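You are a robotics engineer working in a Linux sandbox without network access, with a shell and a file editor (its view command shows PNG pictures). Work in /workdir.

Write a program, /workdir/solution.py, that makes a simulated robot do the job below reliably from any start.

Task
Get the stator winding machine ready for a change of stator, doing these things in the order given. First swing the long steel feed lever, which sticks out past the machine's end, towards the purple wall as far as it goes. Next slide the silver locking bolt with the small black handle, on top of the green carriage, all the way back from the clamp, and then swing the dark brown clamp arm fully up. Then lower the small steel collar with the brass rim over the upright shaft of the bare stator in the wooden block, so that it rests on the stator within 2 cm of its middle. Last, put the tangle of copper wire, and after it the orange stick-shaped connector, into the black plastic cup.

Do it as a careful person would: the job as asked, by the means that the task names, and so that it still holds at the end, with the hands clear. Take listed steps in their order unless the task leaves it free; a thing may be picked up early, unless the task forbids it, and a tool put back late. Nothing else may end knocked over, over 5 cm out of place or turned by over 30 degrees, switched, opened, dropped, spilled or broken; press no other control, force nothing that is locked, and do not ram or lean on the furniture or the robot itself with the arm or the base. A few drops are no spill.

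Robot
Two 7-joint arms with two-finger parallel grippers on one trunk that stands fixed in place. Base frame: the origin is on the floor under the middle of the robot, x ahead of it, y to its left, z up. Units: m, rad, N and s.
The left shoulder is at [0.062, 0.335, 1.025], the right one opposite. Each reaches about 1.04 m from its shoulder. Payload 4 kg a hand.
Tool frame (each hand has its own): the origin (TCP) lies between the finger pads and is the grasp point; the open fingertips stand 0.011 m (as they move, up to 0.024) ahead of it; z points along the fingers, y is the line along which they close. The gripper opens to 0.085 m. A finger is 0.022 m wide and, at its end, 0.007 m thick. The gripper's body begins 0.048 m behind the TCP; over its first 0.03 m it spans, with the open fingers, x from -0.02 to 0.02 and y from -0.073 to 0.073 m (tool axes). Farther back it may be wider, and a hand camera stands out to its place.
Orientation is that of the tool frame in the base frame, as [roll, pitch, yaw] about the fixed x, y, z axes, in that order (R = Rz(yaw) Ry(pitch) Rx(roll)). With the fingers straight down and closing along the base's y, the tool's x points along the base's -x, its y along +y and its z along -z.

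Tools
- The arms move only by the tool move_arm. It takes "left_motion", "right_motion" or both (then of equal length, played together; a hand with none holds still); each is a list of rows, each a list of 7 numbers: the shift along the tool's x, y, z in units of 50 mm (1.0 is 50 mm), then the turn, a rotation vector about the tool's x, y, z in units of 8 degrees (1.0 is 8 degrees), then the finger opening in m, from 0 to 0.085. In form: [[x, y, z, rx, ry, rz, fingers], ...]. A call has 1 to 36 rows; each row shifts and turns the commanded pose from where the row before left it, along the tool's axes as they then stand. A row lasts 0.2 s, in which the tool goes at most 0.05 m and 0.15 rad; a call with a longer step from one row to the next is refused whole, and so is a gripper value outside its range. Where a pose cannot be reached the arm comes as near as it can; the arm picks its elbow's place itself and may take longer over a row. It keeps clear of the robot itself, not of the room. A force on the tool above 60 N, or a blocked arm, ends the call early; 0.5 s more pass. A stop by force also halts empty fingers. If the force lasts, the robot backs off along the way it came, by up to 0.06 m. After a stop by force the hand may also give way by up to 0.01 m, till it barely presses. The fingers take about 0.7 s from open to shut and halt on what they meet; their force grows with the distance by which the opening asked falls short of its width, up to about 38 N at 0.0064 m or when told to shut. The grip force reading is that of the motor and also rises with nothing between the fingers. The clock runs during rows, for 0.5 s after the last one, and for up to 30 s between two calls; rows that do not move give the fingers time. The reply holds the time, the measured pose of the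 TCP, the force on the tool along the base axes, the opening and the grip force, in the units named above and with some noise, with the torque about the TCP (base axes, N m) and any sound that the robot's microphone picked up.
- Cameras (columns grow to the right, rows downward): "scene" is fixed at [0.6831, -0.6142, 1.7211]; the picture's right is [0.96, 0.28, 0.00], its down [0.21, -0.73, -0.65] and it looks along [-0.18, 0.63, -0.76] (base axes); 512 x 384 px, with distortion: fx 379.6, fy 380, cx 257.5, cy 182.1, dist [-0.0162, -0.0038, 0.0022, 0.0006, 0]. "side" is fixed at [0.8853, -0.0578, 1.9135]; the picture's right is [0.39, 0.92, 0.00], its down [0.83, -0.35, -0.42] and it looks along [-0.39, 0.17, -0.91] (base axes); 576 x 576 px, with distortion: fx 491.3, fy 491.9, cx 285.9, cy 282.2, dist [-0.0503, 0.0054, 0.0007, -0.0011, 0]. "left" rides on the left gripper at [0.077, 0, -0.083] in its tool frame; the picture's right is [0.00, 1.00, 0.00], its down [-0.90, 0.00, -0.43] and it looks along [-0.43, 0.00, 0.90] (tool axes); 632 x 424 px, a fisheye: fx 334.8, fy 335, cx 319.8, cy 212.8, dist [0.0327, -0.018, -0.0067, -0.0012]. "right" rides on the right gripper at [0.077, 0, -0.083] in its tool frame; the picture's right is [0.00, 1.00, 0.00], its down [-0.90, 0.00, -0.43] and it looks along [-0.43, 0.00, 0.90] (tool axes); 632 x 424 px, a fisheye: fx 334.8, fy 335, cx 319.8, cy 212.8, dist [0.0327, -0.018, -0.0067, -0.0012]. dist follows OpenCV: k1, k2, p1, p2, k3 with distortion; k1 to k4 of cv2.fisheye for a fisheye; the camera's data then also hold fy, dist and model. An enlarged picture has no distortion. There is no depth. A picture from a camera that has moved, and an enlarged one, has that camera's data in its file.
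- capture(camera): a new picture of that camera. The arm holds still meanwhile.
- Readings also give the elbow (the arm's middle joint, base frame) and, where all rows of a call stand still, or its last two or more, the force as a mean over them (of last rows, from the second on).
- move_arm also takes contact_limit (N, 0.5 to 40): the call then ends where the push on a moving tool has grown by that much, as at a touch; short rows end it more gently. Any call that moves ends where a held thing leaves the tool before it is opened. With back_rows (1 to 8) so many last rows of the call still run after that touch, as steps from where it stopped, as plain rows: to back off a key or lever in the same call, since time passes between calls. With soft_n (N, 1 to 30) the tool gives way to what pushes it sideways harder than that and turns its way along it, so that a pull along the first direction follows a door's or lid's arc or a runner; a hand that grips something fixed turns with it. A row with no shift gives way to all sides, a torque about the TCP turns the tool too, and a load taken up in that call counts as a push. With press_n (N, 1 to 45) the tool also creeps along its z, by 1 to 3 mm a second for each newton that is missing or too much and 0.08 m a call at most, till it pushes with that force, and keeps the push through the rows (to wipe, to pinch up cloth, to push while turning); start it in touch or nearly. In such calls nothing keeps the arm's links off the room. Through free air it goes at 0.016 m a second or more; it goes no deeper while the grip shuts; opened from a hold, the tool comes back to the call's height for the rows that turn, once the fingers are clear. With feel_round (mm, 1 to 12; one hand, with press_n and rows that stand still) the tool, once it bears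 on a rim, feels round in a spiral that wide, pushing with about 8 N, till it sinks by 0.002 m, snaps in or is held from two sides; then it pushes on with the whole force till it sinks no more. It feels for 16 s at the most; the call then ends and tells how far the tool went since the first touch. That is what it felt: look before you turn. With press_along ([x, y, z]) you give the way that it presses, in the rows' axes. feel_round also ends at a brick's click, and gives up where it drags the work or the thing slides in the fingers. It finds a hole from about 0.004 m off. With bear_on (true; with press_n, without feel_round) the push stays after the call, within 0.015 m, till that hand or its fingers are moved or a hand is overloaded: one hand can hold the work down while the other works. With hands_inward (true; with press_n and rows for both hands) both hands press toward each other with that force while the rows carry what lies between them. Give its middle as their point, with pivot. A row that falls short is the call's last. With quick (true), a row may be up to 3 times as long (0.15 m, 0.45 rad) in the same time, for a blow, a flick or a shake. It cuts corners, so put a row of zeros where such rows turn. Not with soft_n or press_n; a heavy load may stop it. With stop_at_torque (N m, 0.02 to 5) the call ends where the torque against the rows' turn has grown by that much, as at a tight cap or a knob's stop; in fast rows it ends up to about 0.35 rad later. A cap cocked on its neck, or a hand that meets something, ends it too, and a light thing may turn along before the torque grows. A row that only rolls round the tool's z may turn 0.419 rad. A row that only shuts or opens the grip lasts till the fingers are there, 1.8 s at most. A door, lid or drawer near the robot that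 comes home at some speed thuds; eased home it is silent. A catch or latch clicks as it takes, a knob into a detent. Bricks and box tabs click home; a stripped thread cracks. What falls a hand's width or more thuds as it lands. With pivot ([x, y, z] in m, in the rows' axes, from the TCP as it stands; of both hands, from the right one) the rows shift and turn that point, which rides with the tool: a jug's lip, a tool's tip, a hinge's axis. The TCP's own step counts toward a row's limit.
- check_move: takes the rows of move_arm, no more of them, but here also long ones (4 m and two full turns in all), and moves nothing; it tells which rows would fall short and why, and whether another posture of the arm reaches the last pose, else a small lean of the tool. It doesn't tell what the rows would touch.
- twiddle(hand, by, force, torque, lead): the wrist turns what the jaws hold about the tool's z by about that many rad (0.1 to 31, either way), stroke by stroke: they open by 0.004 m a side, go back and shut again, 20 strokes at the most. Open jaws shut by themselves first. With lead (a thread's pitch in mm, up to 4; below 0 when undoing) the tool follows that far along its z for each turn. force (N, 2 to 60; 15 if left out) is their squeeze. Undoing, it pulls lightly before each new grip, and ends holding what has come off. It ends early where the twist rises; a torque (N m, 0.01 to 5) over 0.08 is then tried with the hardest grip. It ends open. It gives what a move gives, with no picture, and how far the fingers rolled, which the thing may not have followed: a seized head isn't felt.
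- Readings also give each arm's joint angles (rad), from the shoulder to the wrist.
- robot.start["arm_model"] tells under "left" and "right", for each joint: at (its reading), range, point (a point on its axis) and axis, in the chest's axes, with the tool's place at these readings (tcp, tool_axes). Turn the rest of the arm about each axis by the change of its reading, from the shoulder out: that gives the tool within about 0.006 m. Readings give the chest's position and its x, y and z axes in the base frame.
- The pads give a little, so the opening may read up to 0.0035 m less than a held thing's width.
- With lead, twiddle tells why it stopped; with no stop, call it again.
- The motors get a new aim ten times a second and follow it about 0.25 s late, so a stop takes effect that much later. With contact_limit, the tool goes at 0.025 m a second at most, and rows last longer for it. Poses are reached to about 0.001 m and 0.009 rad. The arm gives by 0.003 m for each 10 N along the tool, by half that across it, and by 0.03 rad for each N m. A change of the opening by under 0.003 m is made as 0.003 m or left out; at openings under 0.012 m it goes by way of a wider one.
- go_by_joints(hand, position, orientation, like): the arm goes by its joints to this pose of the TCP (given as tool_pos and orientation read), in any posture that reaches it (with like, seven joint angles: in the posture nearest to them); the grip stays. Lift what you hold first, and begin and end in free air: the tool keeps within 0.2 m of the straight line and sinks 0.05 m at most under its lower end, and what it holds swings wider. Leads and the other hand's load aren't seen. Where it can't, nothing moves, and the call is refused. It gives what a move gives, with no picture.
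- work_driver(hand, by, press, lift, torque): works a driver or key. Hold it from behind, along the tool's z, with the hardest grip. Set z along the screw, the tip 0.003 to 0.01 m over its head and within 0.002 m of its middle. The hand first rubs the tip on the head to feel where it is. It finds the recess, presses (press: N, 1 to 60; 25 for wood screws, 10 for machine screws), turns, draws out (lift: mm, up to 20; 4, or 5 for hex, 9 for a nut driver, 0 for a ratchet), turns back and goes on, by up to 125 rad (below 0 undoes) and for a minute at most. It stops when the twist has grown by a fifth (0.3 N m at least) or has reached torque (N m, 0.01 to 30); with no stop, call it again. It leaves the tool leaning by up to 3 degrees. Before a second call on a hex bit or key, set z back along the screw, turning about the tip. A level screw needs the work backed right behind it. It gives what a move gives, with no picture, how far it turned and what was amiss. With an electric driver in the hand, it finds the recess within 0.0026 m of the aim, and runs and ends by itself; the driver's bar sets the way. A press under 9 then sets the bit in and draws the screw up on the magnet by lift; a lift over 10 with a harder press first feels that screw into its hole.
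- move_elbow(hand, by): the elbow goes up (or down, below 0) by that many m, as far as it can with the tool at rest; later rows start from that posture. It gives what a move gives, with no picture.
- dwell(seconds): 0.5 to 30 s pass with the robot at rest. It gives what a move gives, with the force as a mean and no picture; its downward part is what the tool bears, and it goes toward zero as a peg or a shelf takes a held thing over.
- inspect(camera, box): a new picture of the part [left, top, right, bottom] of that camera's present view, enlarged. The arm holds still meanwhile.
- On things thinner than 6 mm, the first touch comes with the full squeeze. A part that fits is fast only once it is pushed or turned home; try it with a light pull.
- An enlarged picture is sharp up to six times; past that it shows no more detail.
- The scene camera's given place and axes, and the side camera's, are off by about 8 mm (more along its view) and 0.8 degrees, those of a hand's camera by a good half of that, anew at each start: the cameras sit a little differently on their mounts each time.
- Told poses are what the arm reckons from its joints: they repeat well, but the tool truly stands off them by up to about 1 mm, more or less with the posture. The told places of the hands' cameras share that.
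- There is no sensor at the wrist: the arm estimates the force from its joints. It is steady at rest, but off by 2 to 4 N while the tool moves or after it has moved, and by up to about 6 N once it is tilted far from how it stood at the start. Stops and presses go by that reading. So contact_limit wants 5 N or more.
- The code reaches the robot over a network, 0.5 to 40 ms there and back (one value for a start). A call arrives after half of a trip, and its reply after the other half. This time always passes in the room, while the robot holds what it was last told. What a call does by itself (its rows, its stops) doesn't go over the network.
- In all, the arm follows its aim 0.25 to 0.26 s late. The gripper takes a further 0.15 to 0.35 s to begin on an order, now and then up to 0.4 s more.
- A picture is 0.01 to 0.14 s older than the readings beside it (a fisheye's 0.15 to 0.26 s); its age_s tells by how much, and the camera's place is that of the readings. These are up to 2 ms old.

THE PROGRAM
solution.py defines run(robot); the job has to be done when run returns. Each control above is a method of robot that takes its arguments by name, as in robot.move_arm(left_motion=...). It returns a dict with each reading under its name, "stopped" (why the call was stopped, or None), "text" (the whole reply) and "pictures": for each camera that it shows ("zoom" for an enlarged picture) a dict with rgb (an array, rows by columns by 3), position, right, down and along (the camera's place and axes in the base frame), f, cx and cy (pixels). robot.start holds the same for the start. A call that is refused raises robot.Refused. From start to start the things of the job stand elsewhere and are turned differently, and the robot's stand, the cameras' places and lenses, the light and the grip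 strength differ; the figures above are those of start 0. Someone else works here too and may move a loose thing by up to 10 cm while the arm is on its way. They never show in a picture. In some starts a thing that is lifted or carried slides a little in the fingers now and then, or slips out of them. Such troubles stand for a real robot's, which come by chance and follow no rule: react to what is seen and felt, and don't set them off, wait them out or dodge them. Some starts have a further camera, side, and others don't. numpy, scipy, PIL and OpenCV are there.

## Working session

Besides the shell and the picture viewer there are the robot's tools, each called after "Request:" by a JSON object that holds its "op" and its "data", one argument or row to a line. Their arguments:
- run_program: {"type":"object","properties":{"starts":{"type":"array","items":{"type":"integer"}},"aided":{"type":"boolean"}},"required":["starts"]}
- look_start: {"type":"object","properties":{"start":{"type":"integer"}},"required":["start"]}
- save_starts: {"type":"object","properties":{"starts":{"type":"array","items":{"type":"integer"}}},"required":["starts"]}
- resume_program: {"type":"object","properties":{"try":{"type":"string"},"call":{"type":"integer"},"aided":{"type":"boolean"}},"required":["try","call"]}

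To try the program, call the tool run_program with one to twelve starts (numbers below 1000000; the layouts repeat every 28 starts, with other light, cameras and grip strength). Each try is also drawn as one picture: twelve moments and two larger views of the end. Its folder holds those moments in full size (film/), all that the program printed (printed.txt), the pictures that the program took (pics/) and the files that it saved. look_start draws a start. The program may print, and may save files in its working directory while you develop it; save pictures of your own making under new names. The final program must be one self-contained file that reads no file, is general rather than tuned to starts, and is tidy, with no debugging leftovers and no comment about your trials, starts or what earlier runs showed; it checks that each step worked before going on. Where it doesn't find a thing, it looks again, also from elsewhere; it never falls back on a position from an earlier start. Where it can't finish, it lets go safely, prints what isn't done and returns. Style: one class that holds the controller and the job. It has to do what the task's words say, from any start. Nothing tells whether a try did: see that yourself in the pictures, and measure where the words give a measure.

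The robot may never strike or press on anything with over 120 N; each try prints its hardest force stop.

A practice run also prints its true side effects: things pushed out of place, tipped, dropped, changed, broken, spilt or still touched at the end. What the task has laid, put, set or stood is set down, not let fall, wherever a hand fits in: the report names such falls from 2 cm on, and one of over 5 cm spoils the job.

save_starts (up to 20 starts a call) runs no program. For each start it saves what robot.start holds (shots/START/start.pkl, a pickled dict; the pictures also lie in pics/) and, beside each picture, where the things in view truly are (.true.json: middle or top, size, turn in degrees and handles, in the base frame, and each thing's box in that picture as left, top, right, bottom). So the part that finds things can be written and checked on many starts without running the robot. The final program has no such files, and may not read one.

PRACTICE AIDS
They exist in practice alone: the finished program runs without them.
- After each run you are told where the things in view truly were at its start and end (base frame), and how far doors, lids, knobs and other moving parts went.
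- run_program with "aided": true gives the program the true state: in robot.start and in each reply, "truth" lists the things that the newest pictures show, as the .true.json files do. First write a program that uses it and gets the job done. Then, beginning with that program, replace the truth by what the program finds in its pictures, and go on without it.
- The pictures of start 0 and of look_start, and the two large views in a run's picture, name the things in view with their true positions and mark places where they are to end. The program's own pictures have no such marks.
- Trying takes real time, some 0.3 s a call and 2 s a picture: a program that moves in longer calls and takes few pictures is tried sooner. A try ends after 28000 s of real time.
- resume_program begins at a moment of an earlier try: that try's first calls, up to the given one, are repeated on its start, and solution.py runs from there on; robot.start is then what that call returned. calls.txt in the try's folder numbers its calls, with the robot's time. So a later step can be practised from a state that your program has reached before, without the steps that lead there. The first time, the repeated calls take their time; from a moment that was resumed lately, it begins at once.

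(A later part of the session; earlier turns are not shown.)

```bash
cd /workdir && cat p_head.py p_see.py p_init.py
```

```text
"""Make the stator winding machine ready for a change of stator.

The hand cameras calibrate themselves from a few overlapping pictures, a model of the
machine is fitted to those pictures, and every move is planned against that model.

Machine frame: the origin lies on the machine's bed under the feed lever's pivot, u runs
along the push rod towards the carriage, v away from the purple wall, and w up.
A hand's pose is six numbers: the TCP (base frame), the lean of the fingers from straight
down (a heading times an angle), and the heading of the side that carries the camera.
"""
import functools
import itertools
from types import SimpleNamespace

import cv2
import numpy as np
from scipy import ndimage, special
from scipy.spatial.transform import Rotation

HANDS = ("left", "right")
UP = np.array([0.0, 0.0, 1.0])
FINGERS_DOWN = np.diag([1.0, -1.0, -1.0])
CAMERA_PLACE = np.array([0.077, 0.0, -0.083])
CLEAR_SIGHT = np.array([-0.28, 0.0, 0.96])
MOUNT_SPREAD = np.repeat([0.004, 0.008], 3)
FULL_OPEN = 0.085
ROW_SHIFT, ROW_TURN, MOST_ROWS = 0.05, np.radians(8), 36
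ROOMY, RUN_UP = 0.007, 0.005
POSE_WEIGHTS = np.array([1, 1, 1, 0.3, 0.3, 0.3])
ELBOW_UP = [0.0, 0.25, 0.0, 1.1, 0.0, 1.6, 0.0]
ELBOW_OUT = [-1.1, 1.3, -1.55, 1.7, -0.55, 0.2, 0.5]

# The machine's dimensions, in the machine frame.
BED_HEIGHT = 0.85
BED = ((-0.11, 0.45), (-0.213, 0.281))
LEVER_HEIGHT, LEVER_GRIP, LEVER_LENGTH, LEVER_WIDTH = 0.082, 0.26, 0.30, 0.022
LEVER_IN, LEVER_OUT = np.radians([152.0, 208.0])
LEVER_PLATE = np.array([(-0.0723, 0.021), (0.0058, -0.0243), (0.0485, 0.066), (0.031, 0.079), (-0.0615, 0.047)])
BOLT_PEG, BOLT_TRAVEL, BOLT_GUIDE_TOP = np.array([0.2335, 0.1075, 0.21]), 0.055, 0.197
CLAMP_HINGE, CLAMP_RADIUS = np.array([0.291, 0.146, 0.168]), 0.0485
CLAMP_DOWN, CLAMP_UP, CLAMP_CATCH = np.radians([8.3, 123.3, 24.0])
PEG_WIDTH = 0.012
FIXED_BLOCKS = (
    ((-0.098, 0.165), (-0.105, 0.024), (0.0, 0.068)),  # lever pedestal
    ((-0.048, -0.019), (0.053, 0.097), (0.04, 0.07)),  # yoke
    ((0.085, 0.133), (0.05, 0.10), (0.0, 0.082)),  # push rod guide
    ((0.21, 0.45), (0.005, 0.145), (0.0, 0.024)),  # rails
    ((0.225, 0.35), (0.03, 0.116), (0.0, 0.165)),  # carriage
    ((0.238, 0.262), (0.097, 0.118), (0.0, BOLT_GUIDE_TOP)),  # bolt post
    ((0.295, 0.33), (0.11, 0.162), (0.0, 0.135)),  # bracket
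    ((0.207, 0.385), (0.169, 0.191), (0.0, 0.007)),  # spanner
    ((0.275, 0.38), (0.2, 0.268), (0.0, 0.007)),  # rod rest
    ((0.281, 0.36), (0.21, 0.241), (0.0, 0.04)),
    ((0.312, 0.332), (0.24, 0.263), (0.0, 0.018)),
    ((0.39, 0.5), (0.22, 0.25), (0.0, 0.06)),  # foot of the guard
    ((0.45, 1.2), (-0.12, 0.15), (0.0, 0.29)),  # wire guides and flyer
    ((0.48, 1.2), (-0.15, 0.32), (-0.3, 0.48)),  # guard and controls
    ((0.55, 1.2), (0.62, 1.2), (-0.85, 0.2)),  # cabinet
    ((0.03, 0.33), (-0.21, -0.115), (0.0, 0.28)),  # varnish bottles
    ((0.07, 0.15), (-0.1, -0.02), (0.0, 0.11)),  # bearings
    ((0.295, 0.335), (-0.08, -0.04), (0.0, 0.14)),  # oil bottle
    ((-1.0, 1.5), (-0.5, -0.27), (-0.85, 1.5)),  # wall
)
FIXED_RODS = (
    ((-0.02, 0.075, 0.055), (0.24, 0.075, 0.055), 0.01),  # push rod
    ((0.246, 0.226, 0.033), (0.372, 0.226, 0.033), 0.005),  # rod on its rest
    ((0.41, 0.235, 0.03), (0.46, 0.14, 0.25), 0.012),  # wire guide
)

# The loose things.
THINGS = ("stator", "cup", "collar", "connector", "wire")
STAND_SIZE = np.array([0.16, 0.12, 0.10])
STATOR_RADIUS, STATOR_FACE, HUB_TOP, SHAFT_TOP, SHAFT_RADIUS = 0.076, 0.118, 0.129, 0.204, 0.0075
COLLAR_HEIGHT, COLLAR_RADIUS, RIM_RADIUS, RIM_HEIGHT = 0.030, 0.0125, 0.017, 0.006
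COLLAR_PLAY = 0.00035
CUP_HEIGHT, CUP_RADIUS, CUP_FOOT_RADIUS, CUP_FLOOR = 0.04, 0.046, 0.038, 0.004
WIRE_SIZE = np.array([0.032, 0.022, 0.011])
CONNECTOR_RADIUS = 0.0065
IN_CUP = (0.005, 0.011, 0.017, 0.024)
OFF_THE_BED = IN_CUP + (0.068, 0.087, STAND_SIZE[2], STATOR_FACE + 0.003)
FALLEN_TILT = np.radians(100.6)

# The small things: as three balls in a row about the middle that the cameras find; their width and length;
# the number of sides from which they are gripped; the hand's best tilt; and the bounds of a grip that lifts
# them and of a pinch that only slides them: the turn from such a side, the tilt, how high the pads end
# over the support, and how far ahead of the middle.
BODIES = {
    "collar": SimpleNamespace(balls=(-0.001, 0, 0.002), radius=0.016, width=0.025, length=None, sides=2, tilt=0.62,
                              grip=[(-1.6, 1.6), (0.0, 1.4), (0.008, 0.018), (-0.004, 0.002)],
                              pinch=[(-1.6, 1.6), (-0.6, 1.4), (0.008, 0.024), (-0.007, 0.007)]),
    "fallen collar": SimpleNamespace(balls=(0.003, 0.009, 0.012), radius=0.015, width=0.034, length=0.02, sides=1, tilt=-0.4,
                                     grip=[(-0.1, 0.1), (-0.8, 0.15), (0.002, 0.006), (0.02, 0.023)],
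                                     pinch=[(-3.1, 3.1), (0.0, 1.0), (0.0275, 0.0275), (0.011, 0.014)]),
    "wire": SimpleNamespace(balls=(-0.009, 0, 0.009), radius=0.007, width=0.022, length=0.032, sides=4, tilt=0.15,
                            grip=[(-0.4, 0.4), (-0.4, 1.4), (0.0015, 0.004), (-0.004, 0.004)],
                            pinch=[(-0.8, 0.8), (-0.3, 1.2), (0.0105, 0.0105), (-0.002, 0.002)]),
    "connector": SimpleNamespace(balls=(-0.033, -0.005, 0.022), radius=0.0065, width=0.013, length=0.022, sides=2, tilt=0.2,
                                 grip=[(-0.25, 0.25), (-0.4, 1.45), (0.0015, 0.004), (-0.024, 0.024)],
                                 pinch=[(-0.8, 0.8), (-0.4, 1.45), (0.0015, 0.004), (-0.03, 0.02)]),
}
PLAY_BOUNDS, RETREAT_BOUNDS = (0.006, 0.011), [(-1, 1)] * 3

# Colours as log(red / green), log(green / blue) and log brightness: the middle and the spread.
MACHINE_GREEN = np.array([-0.28, 0.39, 4.75])
PAINTS = {
    "green": ((-0.3, 0.32, 4.8), (0.24, 0.35, 3.0)),
    "brass": ((0.15, 0.45, 4.7), (0.13, 0.17, 1.3)),
    "orange": ((0.53, 0.46, 5.2), (0.16, 0.2, 1.2)),
    "copper": ((0.35, 0.26, 5.1), (0.18, 0.18, 0.8)),
    "brown": ((0.32, 0.19, 4.4), (0.16, 0.16, 1.1)),
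    "black": ((0.02, 0.0, 3.4), (0.13, 0.14, 0.85)),
    "white": ((0.03, 0.0, 5.3), (0.13, 0.14, 0.7)),
    "steel": ((0.02, -0.01, 4.5), (0.14, 0.14, 2.2)),
}


def unit(vector):
    return vector / (np.linalg.norm(vector, axis=-1, keepdims=True) + 1e-12)


def wrap(angle):
    return (angle + np.pi) % (2 * np.pi) - np.pi


def level(heading):
    """Level unit vectors with these headings."""
    return np.stack([np.cos(heading), np.sin(heading), np.zeros_like(heading)], -1)


def bearing(vector):
    return np.arctan2(vector[..., 1], vector[..., 0])


def turn(rotvec):
    """Rotation matrices of rotation vectors, for any leading shape."""
    rotvec = np.asarray(rotvec, float)
    return Rotation.from_rotvec(rotvec.reshape(-1, 3)).as_matrix().reshape(rotvec.shape + (3,))


def grid(*axes):
    """All combinations of the values given for each column."""
    return np.array(list(itertools.product(*axes)), float)


def axes_of(pose):
    """The tool axes (as columns) of poses."""
    swing = np.stack([pose[..., 4], -pose[..., 3], np.zeros(pose.shape[:-1])], -1)
    return turn(swing) @ turn(pose[..., 5:6] * UP) @ FINGERS_DOWN


def pose_of(place, axes):
    """Poses from TCP places and tool axes."""
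    along = axes[..., 2]
    lean = unit(along[..., :2]) * np.arccos(np.clip(-along[..., 2:], -1, 1))
    pose = np.zeros(np.broadcast_shapes(np.shape(place)[:-1], along.shape[:-1]) + (6,))
    pose[..., :3], pose[..., 3:5] = place, lean
    rest = FINGERS_DOWN @ np.swapaxes(axes_of(pose), -1, -2) @ axes
    pose[..., 5] = bearing(rest[..., 0])
    return pose


def leaning(heading, tilt, spin=0.0):
    """Tool axes with the fingers tilted towards a heading; without spin the camera is on top."""
    heading, tilt, spin = np.broadcast_arrays(heading, tilt, spin)
    return (turn(heading[..., None] * UP) @ turn(tilt[..., None] * [0, -1, 0])
            @ FINGERS_DOWN @ turn(spin[..., None] * UP))


def shifted(pose, shift):
    return pose + np.concatenate([shift, np.zeros_like(shift)], -1)


def between(poses, step=0.015, angle=0.1):
    """A path through poses, filled in with short steps."""
    path = [poses[0]]
    for start, end in zip(poses, poses[1:]):
        change = end - start
        count = max(np.linalg.norm(change[:3]) / step, np.linalg.norm(change[3:]) / angle)
        path.extend(np.linspace(start, end, int(count) + 2)[1:])


def finger_tip(opening):
    """How far the fingertips stand ahead of the TCP at an opening."""
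    return -0.033 + np.sqrt(0.0575 ** 2 - (opening / 2 - 0.0055) ** 2)


def hand_balls(opening, fineness=1):
    """The hand as balls in the tool frame: x, y, z and radius. The fingertips come first."""
    half, tip = opening / 2, finger_tip(opening)
    crank = np.arccos((half - 0.0055) / 0.0575) - 0.99
    knuckle = np.array([half + 0.0257, tip - 0.051])
    links = (((half + 0.0037, tip - 0.0037), (half + 0.0037, tip - 0.02), 3, (-0.0073, 0.0073), 0.0042),
             ((half + 0.006, tip - 0.025), (half + 0.0074, tip - 0.036), 2, (-0.007, 0.007), 0.006),
             ((half + 0.014, tip - 0.046), knuckle, 2, (-0.007, 0.007), 0.0075),
             ((0.0306 + 0.0317 * np.cos(crank), -0.0835 + 0.0317 * np.sin(crank)), knuckle, 4, (-0.007, 0.007), 0.0075),
             ((half + 0.0077, tip - 0.0445), (0.0132, -0.0775), 6, (-0.013, 0, 0.013), 0.007))
    balls = [(x, side * y, z, radius) for start, end, count, across, radius in links
             for y, z in np.linspace(start, end, count * fineness) for side in (-1, 1) for x in across]
    balls += [(0, y, -0.08, 0.021) for y in (-0.025, 0, 0.025)]
    balls += [(0, 0, z, 0.043) for z in (-0.11, -0.135)]
    balls += [(0, 0, z, 0.05) for z in np.arange(-0.17, -0.33, -0.035)]
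    balls += [(0.083, 0, -0.096, 0.024), (0.055, 0, -0.11, 0.02)]
    balls += [(0.058, y, -0.157, 0.025) for y in (-0.028, 0, 0.028)]
    return np.array(balls)


HAND_BALLS = np.array([hand_balls(millimetres / 1000) for millimetres in range(90)])


def pad_stance(axes, width, floor, top):
    """Where the TCP stands, from a point on a support, if the pads come down to a floor over the
    support and what lies of them under a thing's top is centred on the point."""
    pad = grid(np.linspace(-0.011, 0.011, 12), (0,), finger_tip(width) - np.linspace(0, 0.037, 19)) @ np.swapaxes(axes, 1, 2)
    rise = floor - pad[..., 2].min(1)
    touching = (pad[..., 2] + rise[:, None] < top)[..., None]
    return rise[:, None] * UP - (pad * touching).sum(1) / touching.sum(1) * [1, 1, 0]


def pushing_stance(axes, opening, course):
    """Where the TCP stands, from the point of a support at which the fingertips push a low thing
    along a course; and how widely their touch spreads."""
    x, side, thickness, back = grid(np.linspace(-0.011, 0.011, 5), (-1, 1), (0, 0.007), np.linspace(0, 0.024, 7)).T
    opening = opening[:, None]
    tips = np.stack(np.broadcast_arrays(x, side * (opening / 2 + thickness), finger_tip(opening) - back), -1)
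    tips = tips @ np.swapaxes(axes, 1, 2)
    floor = tips[..., 2].min(1, keepdims=True) - 0.0015
    lead = tips @ course - 5 * want(floor + 0.0075, tips[..., 2])
    shares = special.softmax(lead / 0.001, axis=1)[..., None]
    touch = (tips[..., :2] * shares).sum(1)
    return -np.hstack([touch, floor]), np.sqrt(((tips[..., :2] - touch[:, None]) ** 2 * shares).sum((1, 2)))


def retreating(heading, tilt, *bends):
    """The shifts along ways out of grips, and the cost of their being odd. They go back along the fingers
    in two legs, but for three bends from -1 to 1: up in the first leg, and up and aside in the second."""
    bends = np.array(bends) * np.abs(bends)
    rises = np.clip(np.pi / 2 - tilt + 1.3 * bends[:2], 0.05, 1.9)
    legs = np.sin(rises)[..., None] * UP - np.cos(rises)[..., None] * level(np.array([heading, heading + bends[2]]))
    shifts = np.array([[0, 15, 30, 30, 30], [0, 0, 0, 25, 55]]).T @ np.swapaxes(legs, 0, 1) / 1000
    return shifts, 0.001 * (np.abs(rises - np.pi / 2 + 0.3 * tilt).sum(0) + np.abs(bends[2]))


def want(value, enough):
    """By how much values fall short."""
    return np.maximum(enough - value, 0)


def cramp(gap):
    """The cost of small gaps."""
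    return want(gap, ROOMY) + 2 * want(gap, 0.002)


def evolve(cost, bounds):
    """The numbers within bounds that cost least. Many climbers start, and the worse ones drop out;
    cost is told for each try what it has to beat."""
    dice, (low, high), brood = np.random.default_rng(0), np.transpose(bounds), 48 * min(len(bounds), 8)
    best = dice.uniform(low, high, (5 * brood, len(bounds)))
    costs = cost(best, 0.1)
    for count, spread in zip(np.repeat([24, 12, 6, 3, 1], 3), np.geomspace(0.15, 0.01, 15)):
        keep = np.argsort(costs)[:count]
        steps = dice.standard_normal((count, brood // count, len(bounds)))
        steps *= dice.random(steps.shape) < 0.5
        steps[:, 0] = 0
        tries = np.clip(best[keep, None] + spread * (high - low) * steps, low, high)
        costs = cost(np.vstack(tries), np.repeat(costs[keep] + 1e-9, brood // count)).reshape(count, -1)
        best, costs = tries[np.arange(count), costs.argmin(1)], costs.min(1)
    return best[0]


def cheapest(plans):
    return min(filter(None, plans), key=lambda plan: plan.cost, default=None)


def repeats(poses, others):
    """How many of some other poses each pose comes close to."""
    return sum(np.linalg.norm((poses - other) * POSE_WEIGHTS, axis=1) < 0.05 for other in others)


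def seen_from(points, place, heading):
    """Many points in a level frame, stored so that distances from them are quick to reckon."""
    return (turn(-heading * UP).astype(np.float32) @ (points - np.float32(place)).T).T


def solid_distance(*outs):
    """Distance from a solid, of points that lie out of it by so much in each of its dimensions."""
    return np.sqrt(sum(np.maximum(out, 0) ** 2 for out in outs)) + np.minimum(functools.reduce(np.maximum, outs), 0)


def beyond(values, low, high):
    return np.maximum(float(low) - values, values - float(high))


def block_distance(points, bounds):
    return solid_distance(*(beyond(points[..., axis], *limits) for axis, limits in enumerate(bounds)))


def plate_distance(points, corners, heights):
    """Distance from a level plate whose corners run anticlockwise."""
    outward = unit(np.roll(corners, -1, 0) - corners) @ [[0, -1], [1, 0]]
    outs = (x * points[..., 0] + y * points[..., 1] - edge
            for x, y, edge in np.column_stack([outward, (corners * outward).sum(1)]).tolist())
    return solid_distance(functools.reduce(np.maximum, outs), beyond(points[..., 2], *heights))


def rod_distance(points, start, end, radius):
    offsets, span = points - np.asarray(start, points.dtype), np.subtract(end, start, dtype=points.dtype)
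    share = np.clip(offsets @ span / (span @ span), 0, 1)
    return np.sqrt(sum((offsets[..., axis] - share * span[axis]) ** 2 for axis in range(3))) - radius
< truncated lines 310-353 >
...nate([unit(flat) * np.sin(angle), np.cos(angle)], -1)


def features_of(view):
    """A view's small SIFT features, as sight lines and descriptors."""
    if view.features is None:
        keys, marks = cv2.SIFT_create(1500, contrastThreshold=0.012).detectAndCompute(
            cv2.cvtColor(view.rgb, cv2.COLOR_RGB2GRAY), None)
        small = [k for k, key in enumerate(keys) if key.size < 10]
        pixels = np.array([keys[k].pt for k in small]).reshape(-1, 2) - 0.25
        marks = marks[small] if small else np.zeros((0, 128))
        view.features = sight_lines(view, pixels), np.sqrt(marks / marks.sum(1, keepdims=True))
    return view.features


def matches(first, second):
    """Pairs of sight lines along which two views see the same spots."""
    (lines, marks), (other_lines, other_marks) = features_of(first), features_of(second)
    if min(len(lines), len(other_lines)) < 2:
        return lines[:0], lines[:0]
    likeness = marks @ other_marks.T
    planes = unit(np.cross(second.place - first.place, lines @ first.axes.T))
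    likeness[np.abs(planes @ second.axes @ other_lines.T) > 0.05] = 0
    partner = likeness.argmax(1)
    runner_up, best = np.partition(likeness, -2, axis=1)[:, -2:].T
    good = (likeness.argmax(0)[partner] == np.arange(len(lines))) & (best > 0.88) & (1 - best < 0.64 * (1 - runner_up))
    return lines[good], other_lines[partner[good]]


def fit_mount(views, pairs):
    """Seat a camera's views with the shift and turn on its mount that make pairs of them agree, and return those."""
    def misses(mount):
        for view in views:
            seat_view(view, mount)
        errors = [np.zeros(0)]
        for first, second, lines, other_lines in pairs:
            base, rays, other_rays = second.place - first.place, lines @ first.axes.T, other_lines @ second.axes.T
            planes, other_planes = np.cross(base, rays), np.cross(base, other_rays)
            errors.append((planes * other_rays).sum(1) / np.sqrt((planes ** 2 + other_planes ** 2).sum(1)))
        return np.concatenate(errors)

    mount = np.zeros(6)
    for scale in np.geomspace(0.012, 0.0018, 12):
        errors = misses(mount)
        slopes = np.array([(misses(mount + 1e-5 * step) - errors) / 1e-5 for step in np.eye(6)])
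        weighted = slopes / (1 + (errors / scale) ** 2) / 0.003 ** 2
        mount -= np.linalg.solve(weighted @ slopes.T + np.diag(MOUNT_SPREAD ** -2),
                                 weighted @ errors + mount / MOUNT_SPREAD ** 2)
    misses(mount)
    return mount


def balanced_tints(rgb):
    """Two hues and the brightness (all logarithmic) of a picture, balanced on the machine's green."""
    shades = np.log(cv2.GaussianBlur(rgb.astype(np.float32), (0, 0), 0.6) + 8)
    tints = np.dstack([shades[..., :2] - shades[..., 1:], shades.max(2)])
    green = tints[tints[..., 1] - tints[..., 0] > 0.35]
    if len(green) > 5000:
        tints += MACHINE_GREEN - np.median(green, 0)
    return tints


def tints_at(view, pixels):
    """A view's tints at pixels; NaN where the hand is in the way."""
    if view.tints is None:
        view.tints = balanced_tints(view.rgb)
        balls = hand_balls(view.opening, 3)
        balls = balls[(balls[:, 2] > -0.085) & (balls[:, 3] < 0.022)]
        middles = view.tool[:3] + balls[:, :3] @ axes_of(view.tool).T
        sizes = view.focal[0] * (balls[:, 3] + 0.001) / np.linalg.norm(middles - view.place, axis=1)
        for pixel, size in zip(project(view, middles), sizes):
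            cv2.circle(view.tints, np.round(pixel).astype(int).tolist(), int(size) + 1, (np.nan,) * 3, -1)
    return cv2.remap(view.tints, pixels.astype(np.float32), None, cv2.INTER_LINEAR, borderValue=(np.nan,) * 3)


def likeness(tints, paint):
    """How much tints look like a paint, from 0 to 1."""
    middle, spread = np.array(PAINTS[paint], np.float32)
    return 1 / (1 + (((tints - middle) / spread) ** 2).sum(-1) ** 2)


def stroke(corners, count, tube=0.0):
    """Samples of an outline through corners: place, direction and the radius of a tube round it.
    Seen from the camera, the inside lies to the left."""
    corners = np.asarray(corners, float)
    spans = np.diff(corners, axis=0)
    places = corners[:-1, None] + ((np.arange(count) + 0.5) / count)[:, None] * spans[:, None]
    return np.column_stack([places.reshape(-1, 3), np.repeat(unit(spans), count, 0), np.full(len(spans) * count, tube)])


def rod(start, end, radius, count=8):
    return stroke([start, end, start], count, radius)


def ring(middle, radius, count=24, tube=0.0):
    """Samples of a level circle; with a radius below zero its inside and outside change places."""
    angles = np.arange(count) * 2 * np.pi / count
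    return np.column_stack([middle + radius * level(angles), level(angles + np.pi / 2), np.full(count, tube)])


def oval(length, width, height):
    return stroke(level(np.linspace(0, 2 * np.pi, 25)) * [length / 2, width / 2, 0] + height * UP, 1)


def slab(length, width, height, count, tube=0.0):
    """Samples of a level rectangle about the origin."""
    return stroke(np.array([[1, 1, 1], [-1, 1, 1], [-1, -1, 1], [1, -1, 1], [1, 1, 1]]) * [length / 2, width / 2, height],
                  count, tube)


def placed(shape, place, axes=np.eye(3)):
    """A shape, which is a list of strokes with their paints, turned and then shifted."""
    return [(inside, outside, np.column_stack([samples[:, :3] @ axes.T + place, samples[:, 3:6] @ axes.T, samples[:, 6]]))
            for inside, outside, samples in shape]


def contrasts(view, shape, places, axes, reach):
    """How well each sample of a shape stands out in a view, for several places and turns of it.
    The picture is probed up to reach pixels to both sides of the outline."""
    samples = np.vstack([part[2] for part in shape])
    turned = np.swapaxes(axes, 1, 2)
    middles = places[:, None] + samples[:, :3] @ turned
    sights = middles - view.place
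    outward = unit(np.cross(sights, samples[:, 3:6] @ turned))
    pixels = 1.2 + (reach - 1.2) * (np.arange(len(samples)) * 0.618 % 1)
    aside = np.linalg.norm(sights, axis=-1) / view.focal[0] * pixels
    tube = samples[:, 6]
    inner, outer = (tints_at(view, project(view, middles + offset[..., None] * outward))
                    for offset in (np.where(tube > 0, np.maximum(tube - aside, 0), -aside), tube + aside))
    ends = np.cumsum([len(part[2]) for part in shape])[:-1]
    values = []
    for (inside, outside, _), within, without in zip(shape, np.split(inner, ends, 1), np.split(outer, ends, 1)):
        if inside:
            values.append(likeness(within, inside) - likeness(without, inside))
        elif outside:
            values.append(likeness(without, outside) - likeness(within, outside))
        else:
            step = np.linalg.norm((within - without) * [2, 2, 1], axis=-1)
            values.append(step / (step + 0.35))
    return np.hstack(values)


def showing(views, shape, places, axes, reach):
    """How well each view shows a shape, for several places and turns of it."""
    values = np.array([contrasts(view, shape, places, axes, reach) for view in views])
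    return np.nansum(values, -1) / np.maximum(np.isfinite(values).sum(-1), 0.7 * values.shape[-1])


def better_half(values):
    """The mean over the better half of the views (two at least), as a thing may be hidden in the others."""
    return np.sort(values, 0)[-max(2, len(values) // 2):].mean(0)


def climb(score, start, steps, reaches):
    """Better a few numbers by a pattern search, with shorter steps as the probes' reach shrinks."""
    moves = grid(*[(0, -1, 1) if step else (0,) for step in steps]) * steps
    moves = moves[np.count_nonzero(moves, 1) <= 2]
    best = np.array(start, float)
    for stage, reach in enumerate(reaches):
        for _ in range(6):
            options = best + moves / 2 ** stage
            choice = np.argmax(score(options, reach))
            best = options[choice]
            if choice == 0:
                break
    return best


def lever_shape(angle):
    plate = np.column_stack([LEVER_PLATE, np.full(5, 0.0835)])
    bar = np.outer([0.09, 0.29], level(LEVER_IN)) + LEVER_HEIGHT * UP
    return placed([(None, "green", np.vstack([stroke(plate[:3], 10), stroke(plate[3:], 10)])),
                   ("brown", None, np.vstack([ring([0, 0, 0.086], 0.0135, 16), ring([0.0355, 0.066, 0.086], 0.0085, 12)])),
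                   (None, None, rod(*bar, 0.0105, 16))], 0, turn((angle - LEVER_IN) * UP))


def bed_shape():
    """The parts of the machine that don't move."""
    (front, _), (back, side) = BED
    screws = ((0.2408, 0.133, 0.024), (0.3305, 0.133, 0.024), (0.2405, 0.017, 0.024), (0.1085, 0.075, 0.08))
    return [("green", None, stroke([(0.4, side, 0), (front, side, 0), (front, back, 0)], 10)),
            (None, "green", np.vstack([rod((0.137, 0.075, 0.057), (0.165, 0.075, 0.057), 0.01, 6),
                                       rod((0.245, 0.2265, 0.033), (0.372, 0.2265, 0.033), 0.0042, 12),
                                       ring([0.32, 0.254, 0.011], 0.009, 10),
                                       *[ring(screw, 0.0033, 10) for screw in screws]]))]


def bolt_shape(slide):
    peg = BOLT_PEG - [slide, 0, 0]
    return [(None, None, np.vstack([rod(peg - 0.017 * UP, peg + 0.006 * UP, 0.005),
                                    rod(peg + [0, 0, -0.024], peg + [0.08, 0, -0.024], 0.0055)])),
            ("black", None, rod(peg - 0.017 * UP, peg + 0.006 * UP, 0.0045))]


def clamp_shape(angle):
    knob = clamp_peg(angle)
    peg = rod(knob - [0, 0.028, 0], knob + [0, 0.009, 0], 0.0055)
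    hinge = np.array([CLAMP_HINGE[0], 0.1085, CLAMP_HINGE[2]])
    return [(None, None, peg), ("black", None, peg), (None, "green", rod(hinge, hinge + knob - CLAMP_HINGE, 0.005))]


def collar_shape(outside):
    top, rim = (COLLAR_HEIGHT / 2 - 0.0004) * UP, (RIM_HEIGHT - COLLAR_HEIGHT / 2) * UP
    return [("brass", None, ring(rim, RIM_RADIUS, 32)), (None, outside, ring(rim, RIM_RADIUS + 0.0003, 32)),
            ("steel", None, np.vstack([ring(top, 0.0122, 32), ring(top, -0.008, 32)]))]


def fallen_body_shape():
    top = (COLLAR_HEIGHT - RIM_HEIGHT / 2) * UP
    outline = np.vstack([rod(0.01 * UP, top, COLLAR_RADIUS, 6), ring(top, COLLAR_RADIUS, 8)])
    return placed([(None, None, outline), (None, "green", outline)], 0, turn([0, FALLEN_TILT, 0]))


def fallen_collar_shape():
    rim = np.vstack([ring(0 * UP, radius, 20, 0.0032) for radius in (0.0135, -0.0135)])
    return placed([("brass", None, rim)], 0, turn([0, FALLEN_TILT, 0])) + fallen_body_shape()[:1]


def held_collar_shape():
    shape = collar_shape("brown")
    return shape + [(None, None, shape[-1][2])]


def shaft_shape():
    return [(None, None, np.vstack([ring(0 * UP, SHAFT_RADIUS), ring(0 * UP, 0.004)]))]


def stator_shape():
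    liners = (STATOR_FACE + 0.002) * UP
    return [("brown", None, ring(STATOR_FACE * UP, STATOR_RADIUS, 40)),
            ("white", None, np.vstack([ring(liners, 0.0538, 37), ring(liners, -0.0348, 37)])),
            *placed(shaft_shape(), SHAFT_TOP * UP)]


def stand_shape():
    edges = np.vstack([slab(*STAND_SIZE, 10), slab(*STAND_SIZE[:2], 0, 6)])
    return [(None, None, edges), (None, "green", edges)]


def cup_shape():
    rim = ring(CUP_HEIGHT * UP, CUP_RADIUS + 0.0007, 36)
    return [("black", None, rim), (None, "green", rim)]


def wire_shape():
    inner, outer = oval(0.0244, 0.0164, 0.002), oval(0.0296, 0.019, 0.0015)
    return placed([("copper", None, np.vstack([inner, outer])), (None, None, outer)], 0, turn(-0.4 * UP))


def connector_shape():
    ends = [stroke([[x, -y, 0], [x, y, 0]], 4) for x, y in ((0.0275, 0.005), (-0.0275, -0.005))]
    return [("orange", None, np.vstack([rod([-0.026, 0, 0], [0.026, 0, 0], 0.006, 12), *ends]))]


def tip_shape():
    tip = rod([-0.037, 0, 0], [-0.029, 0, 0], 0.0035, 6)
    return [("black", None, tip), (None, None, tip)]


def kind(shape, paint, paint_height, size, enough, middle=0.0, headings=(0,), detail=None, turns=(0,)):
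    """What is known of a loose thing: its outline, its paint and how high and how large that shows, the
    least fit that convinces, the height of its middle, the headings to try, and a detail that settles them."""
    return SimpleNamespace(shape=shape, paint=paint, paint_height=paint_height, size=size, enough=enough,
                           middle=middle, headings=np.radians(headings), detail=detail, turns=np.radians(turns))


KINDS = {
    "stator": kind(stator_shape(), "brown", STATOR_FACE, 0.04, 0.3, detail=stand_shape(), turns=range(180)),
    "cup": kind(cup_shape(), "black", 0.03, 0.025, 0.3),
    "collar": kind(collar_shape("green"), "brass", RIM_HEIGHT, 0.011, 0.35, COLLAR_HEIGHT / 2),
    "fallen collar": kind(fallen_collar_shape(), "brass", RIM_RADIUS, 0.012, 0.36, RIM_RADIUS,
                          range(0, 360, 15), fallen_body_shape(), (0, 180)),
    "connector": kind(connector_shape(), "orange", CONNECTOR_RADIUS, 0.009, 0.48, CONNECTOR_RADIUS,
                      range(0, 180, 15), tip_shape(), (0, 180)),
    "wire": kind(wire_shape(), "copper", 0.007, 0.007, 0.44, WIRE_SIZE[2] / 2, range(0, 180, 20)),
}

# The machine's moving parts: the hand that works each, where to look, its outline, its settings and its far stop.
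PARTS = {
    "lever": SimpleNamespace(hand="right", spot=(-0.05, 0.02, 0.1), shape_at=lever_shape,
                             settings=np.radians(np.arange(140, 216, 0.5)), stop=LEVER_OUT, slack=0.03),
    "bolt": SimpleNamespace(hand="left", spot=(0.25, 0.12, 0.2), shape_at=bolt_shape,
                            settings=np.arange(-0.003, 0.06, 0.001), stop=BOLT_TRAVEL, slack=0.004),
    "clamp": SimpleNamespace(hand="left", spot=(0.28, 0.13, 0.21), shape_at=clamp_shape,
                             settings=np.radians(np.arange(4, 131, 1.5)), stop=CLAMP_UP, slack=0.11),
}


class StatorChange:
    """The robot's controller and the job."""

    def __init__(self, robot):
        self.robot = robot
        self.state = robot.start
        self.arms = {hand: self.read_arm(hand) for hand in HANDS}
        self.aim = {hand: self.measured(hand) for hand in HANDS}
        self.grip = dict.fromkeys(HANDS, FULL_OPEN)
        self.mount = {hand: np.zeros(6) for hand in HANDS}
        self.albums = {hand: ([], []) for hand in HANDS}
        self.survey_views = []
        self.machine = SimpleNamespace(origin=None, axes=None, lever=LEVER_IN, bolt=0.0, clamp=CLAMP_DOWN)
        self.things = {}
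        self.first_seen = {}
        self.lost_at = {}
        self.shunned = []
        self.held = None

    def read_arm(self, hand):
        model = self.state["arm_model"][hand]
        joints = np.array(model["point"])
        upper, fore, wrist = np.linalg.norm(np.diff([*joints[1::2], model["tcp"]], axis=0), axis=1)
        return SimpleNamespace(shoulder=joints[1] + self.state["chest position"], upper=upper, fore=fore,
                               wrist=wrist, bend_limit=model["range"][5][1])
```

```bash
cd /workdir && sed -n 305,325p p_head.py; sed -n 1,45p p_see.py
```

```text
def rod_distance(points, start, end, radius):
    offsets, span = points - np.asarray(start, points.dtype), np.subtract(end, start, dtype=points.dtype)
    share = np.clip(offsets @ span / (span @ span), 0, 1)
    return np.sqrt(sum((offsets[..., axis] - share * span[axis]) ** 2 for axis in range(3))) - radius


def drum_distance(points, foot, height, radii, wall=None):
    """Distance from an upright drum with radii at its foot and its top, or from its wall."""
    x, y, rise = np.moveaxis(points - np.asarray(foot, points.dtype), -1, 0)
    out = np.sqrt(x * x + y * y) - radii[0] - (radii[1] - radii[0]) * np.clip(rise / float(height), 0, 1)
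    return solid_distance(np.abs(out) - wall / 2 if wall else out, beyond(rise, 0, height))


def clamp_peg(angle):
    """The grip on the clamp's peg (machine frame) at angles of the clamp."""
    return CLAMP_HINGE + CLAMP_RADIUS * np.stack([np.cos(angle), np.zeros_like(angle), np.sin(angle)], -1)


def view_of(picture, tool, opening):
    """A hand camera's picture with the camera's data, and the hand's pose and opening."""
    told = Rotation.from_matrix(np.array([picture[key] for key in ("right", "down", "along")]).T).as_matrix()
    return SimpleNamespace(rgb=picture["rgb"], told_axes=told, told_place=np.array(picture["position"]),
                           focal=np.array([picture["f"], picture["fy"]]), dist=np.array(picture["dist"]),
                           centre=np.array([picture["cx"], picture["cy"]]), tool=tool, opening=opening,
                           features=None, tints=None)


def seat_view(view, mount):
    """Place a view's camera, which sits on its mount with this shift and turn."""
    view.place = view.told_place + view.told_axes @ mount[:3]
    view.axes = view.told_axes @ turn(mount[3:])


def project(view, points):
    """The pixels at which a fisheye view shows points."""
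    local = (points - view.place) @ view.axes
    out = np.hypot(local[..., :1], local[..., 1:2]) + 1e-9
    angle = np.minimum(np.arctan2(out, local[..., 2:]), 1.3)
    return local[..., :2] / out * angle * np.polyval([*view.dist[::-1], 1], angle ** 2) * view.focal + view.centre


def sight_lines(view, pixels):
    """The directions (camera frame) in which a fisheye view sees pixels."""
    flat = (pixels - view.centre) / view.focal
    out = angle = np.linalg.norm(flat, axis=-1, keepdims=True)
    for _ in range(6):
        angle = out / np.polyval([*view.dist[::-1], 1], angle ** 2)
    return np.concatenate([unit(flat) * np.sin(angle), np.cos(angle)], -1)


def features_of(view):
    """A view's small SIFT features, as sight lines and descriptors."""
    if view.features is None:
        keys, marks = cv2.SIFT_create(1500, contrastThreshold=0.012).detectAndCompute(
            cv2.cvtColor(view.rgb, cv2.COLOR_RGB2GRAY), None)
        small = [k for k, key in enumerate(keys) if key.size < 10]
        pixels = np.array([keys[k].pt for k in small]).reshape(-1, 2) - 0.25
        marks = marks[small] if small else np.zeros((0, 128))
        view.features = sight_lines(view, pixels), np.sqrt(marks / marks.sum(1, keepdims=True))
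    return view.features
```

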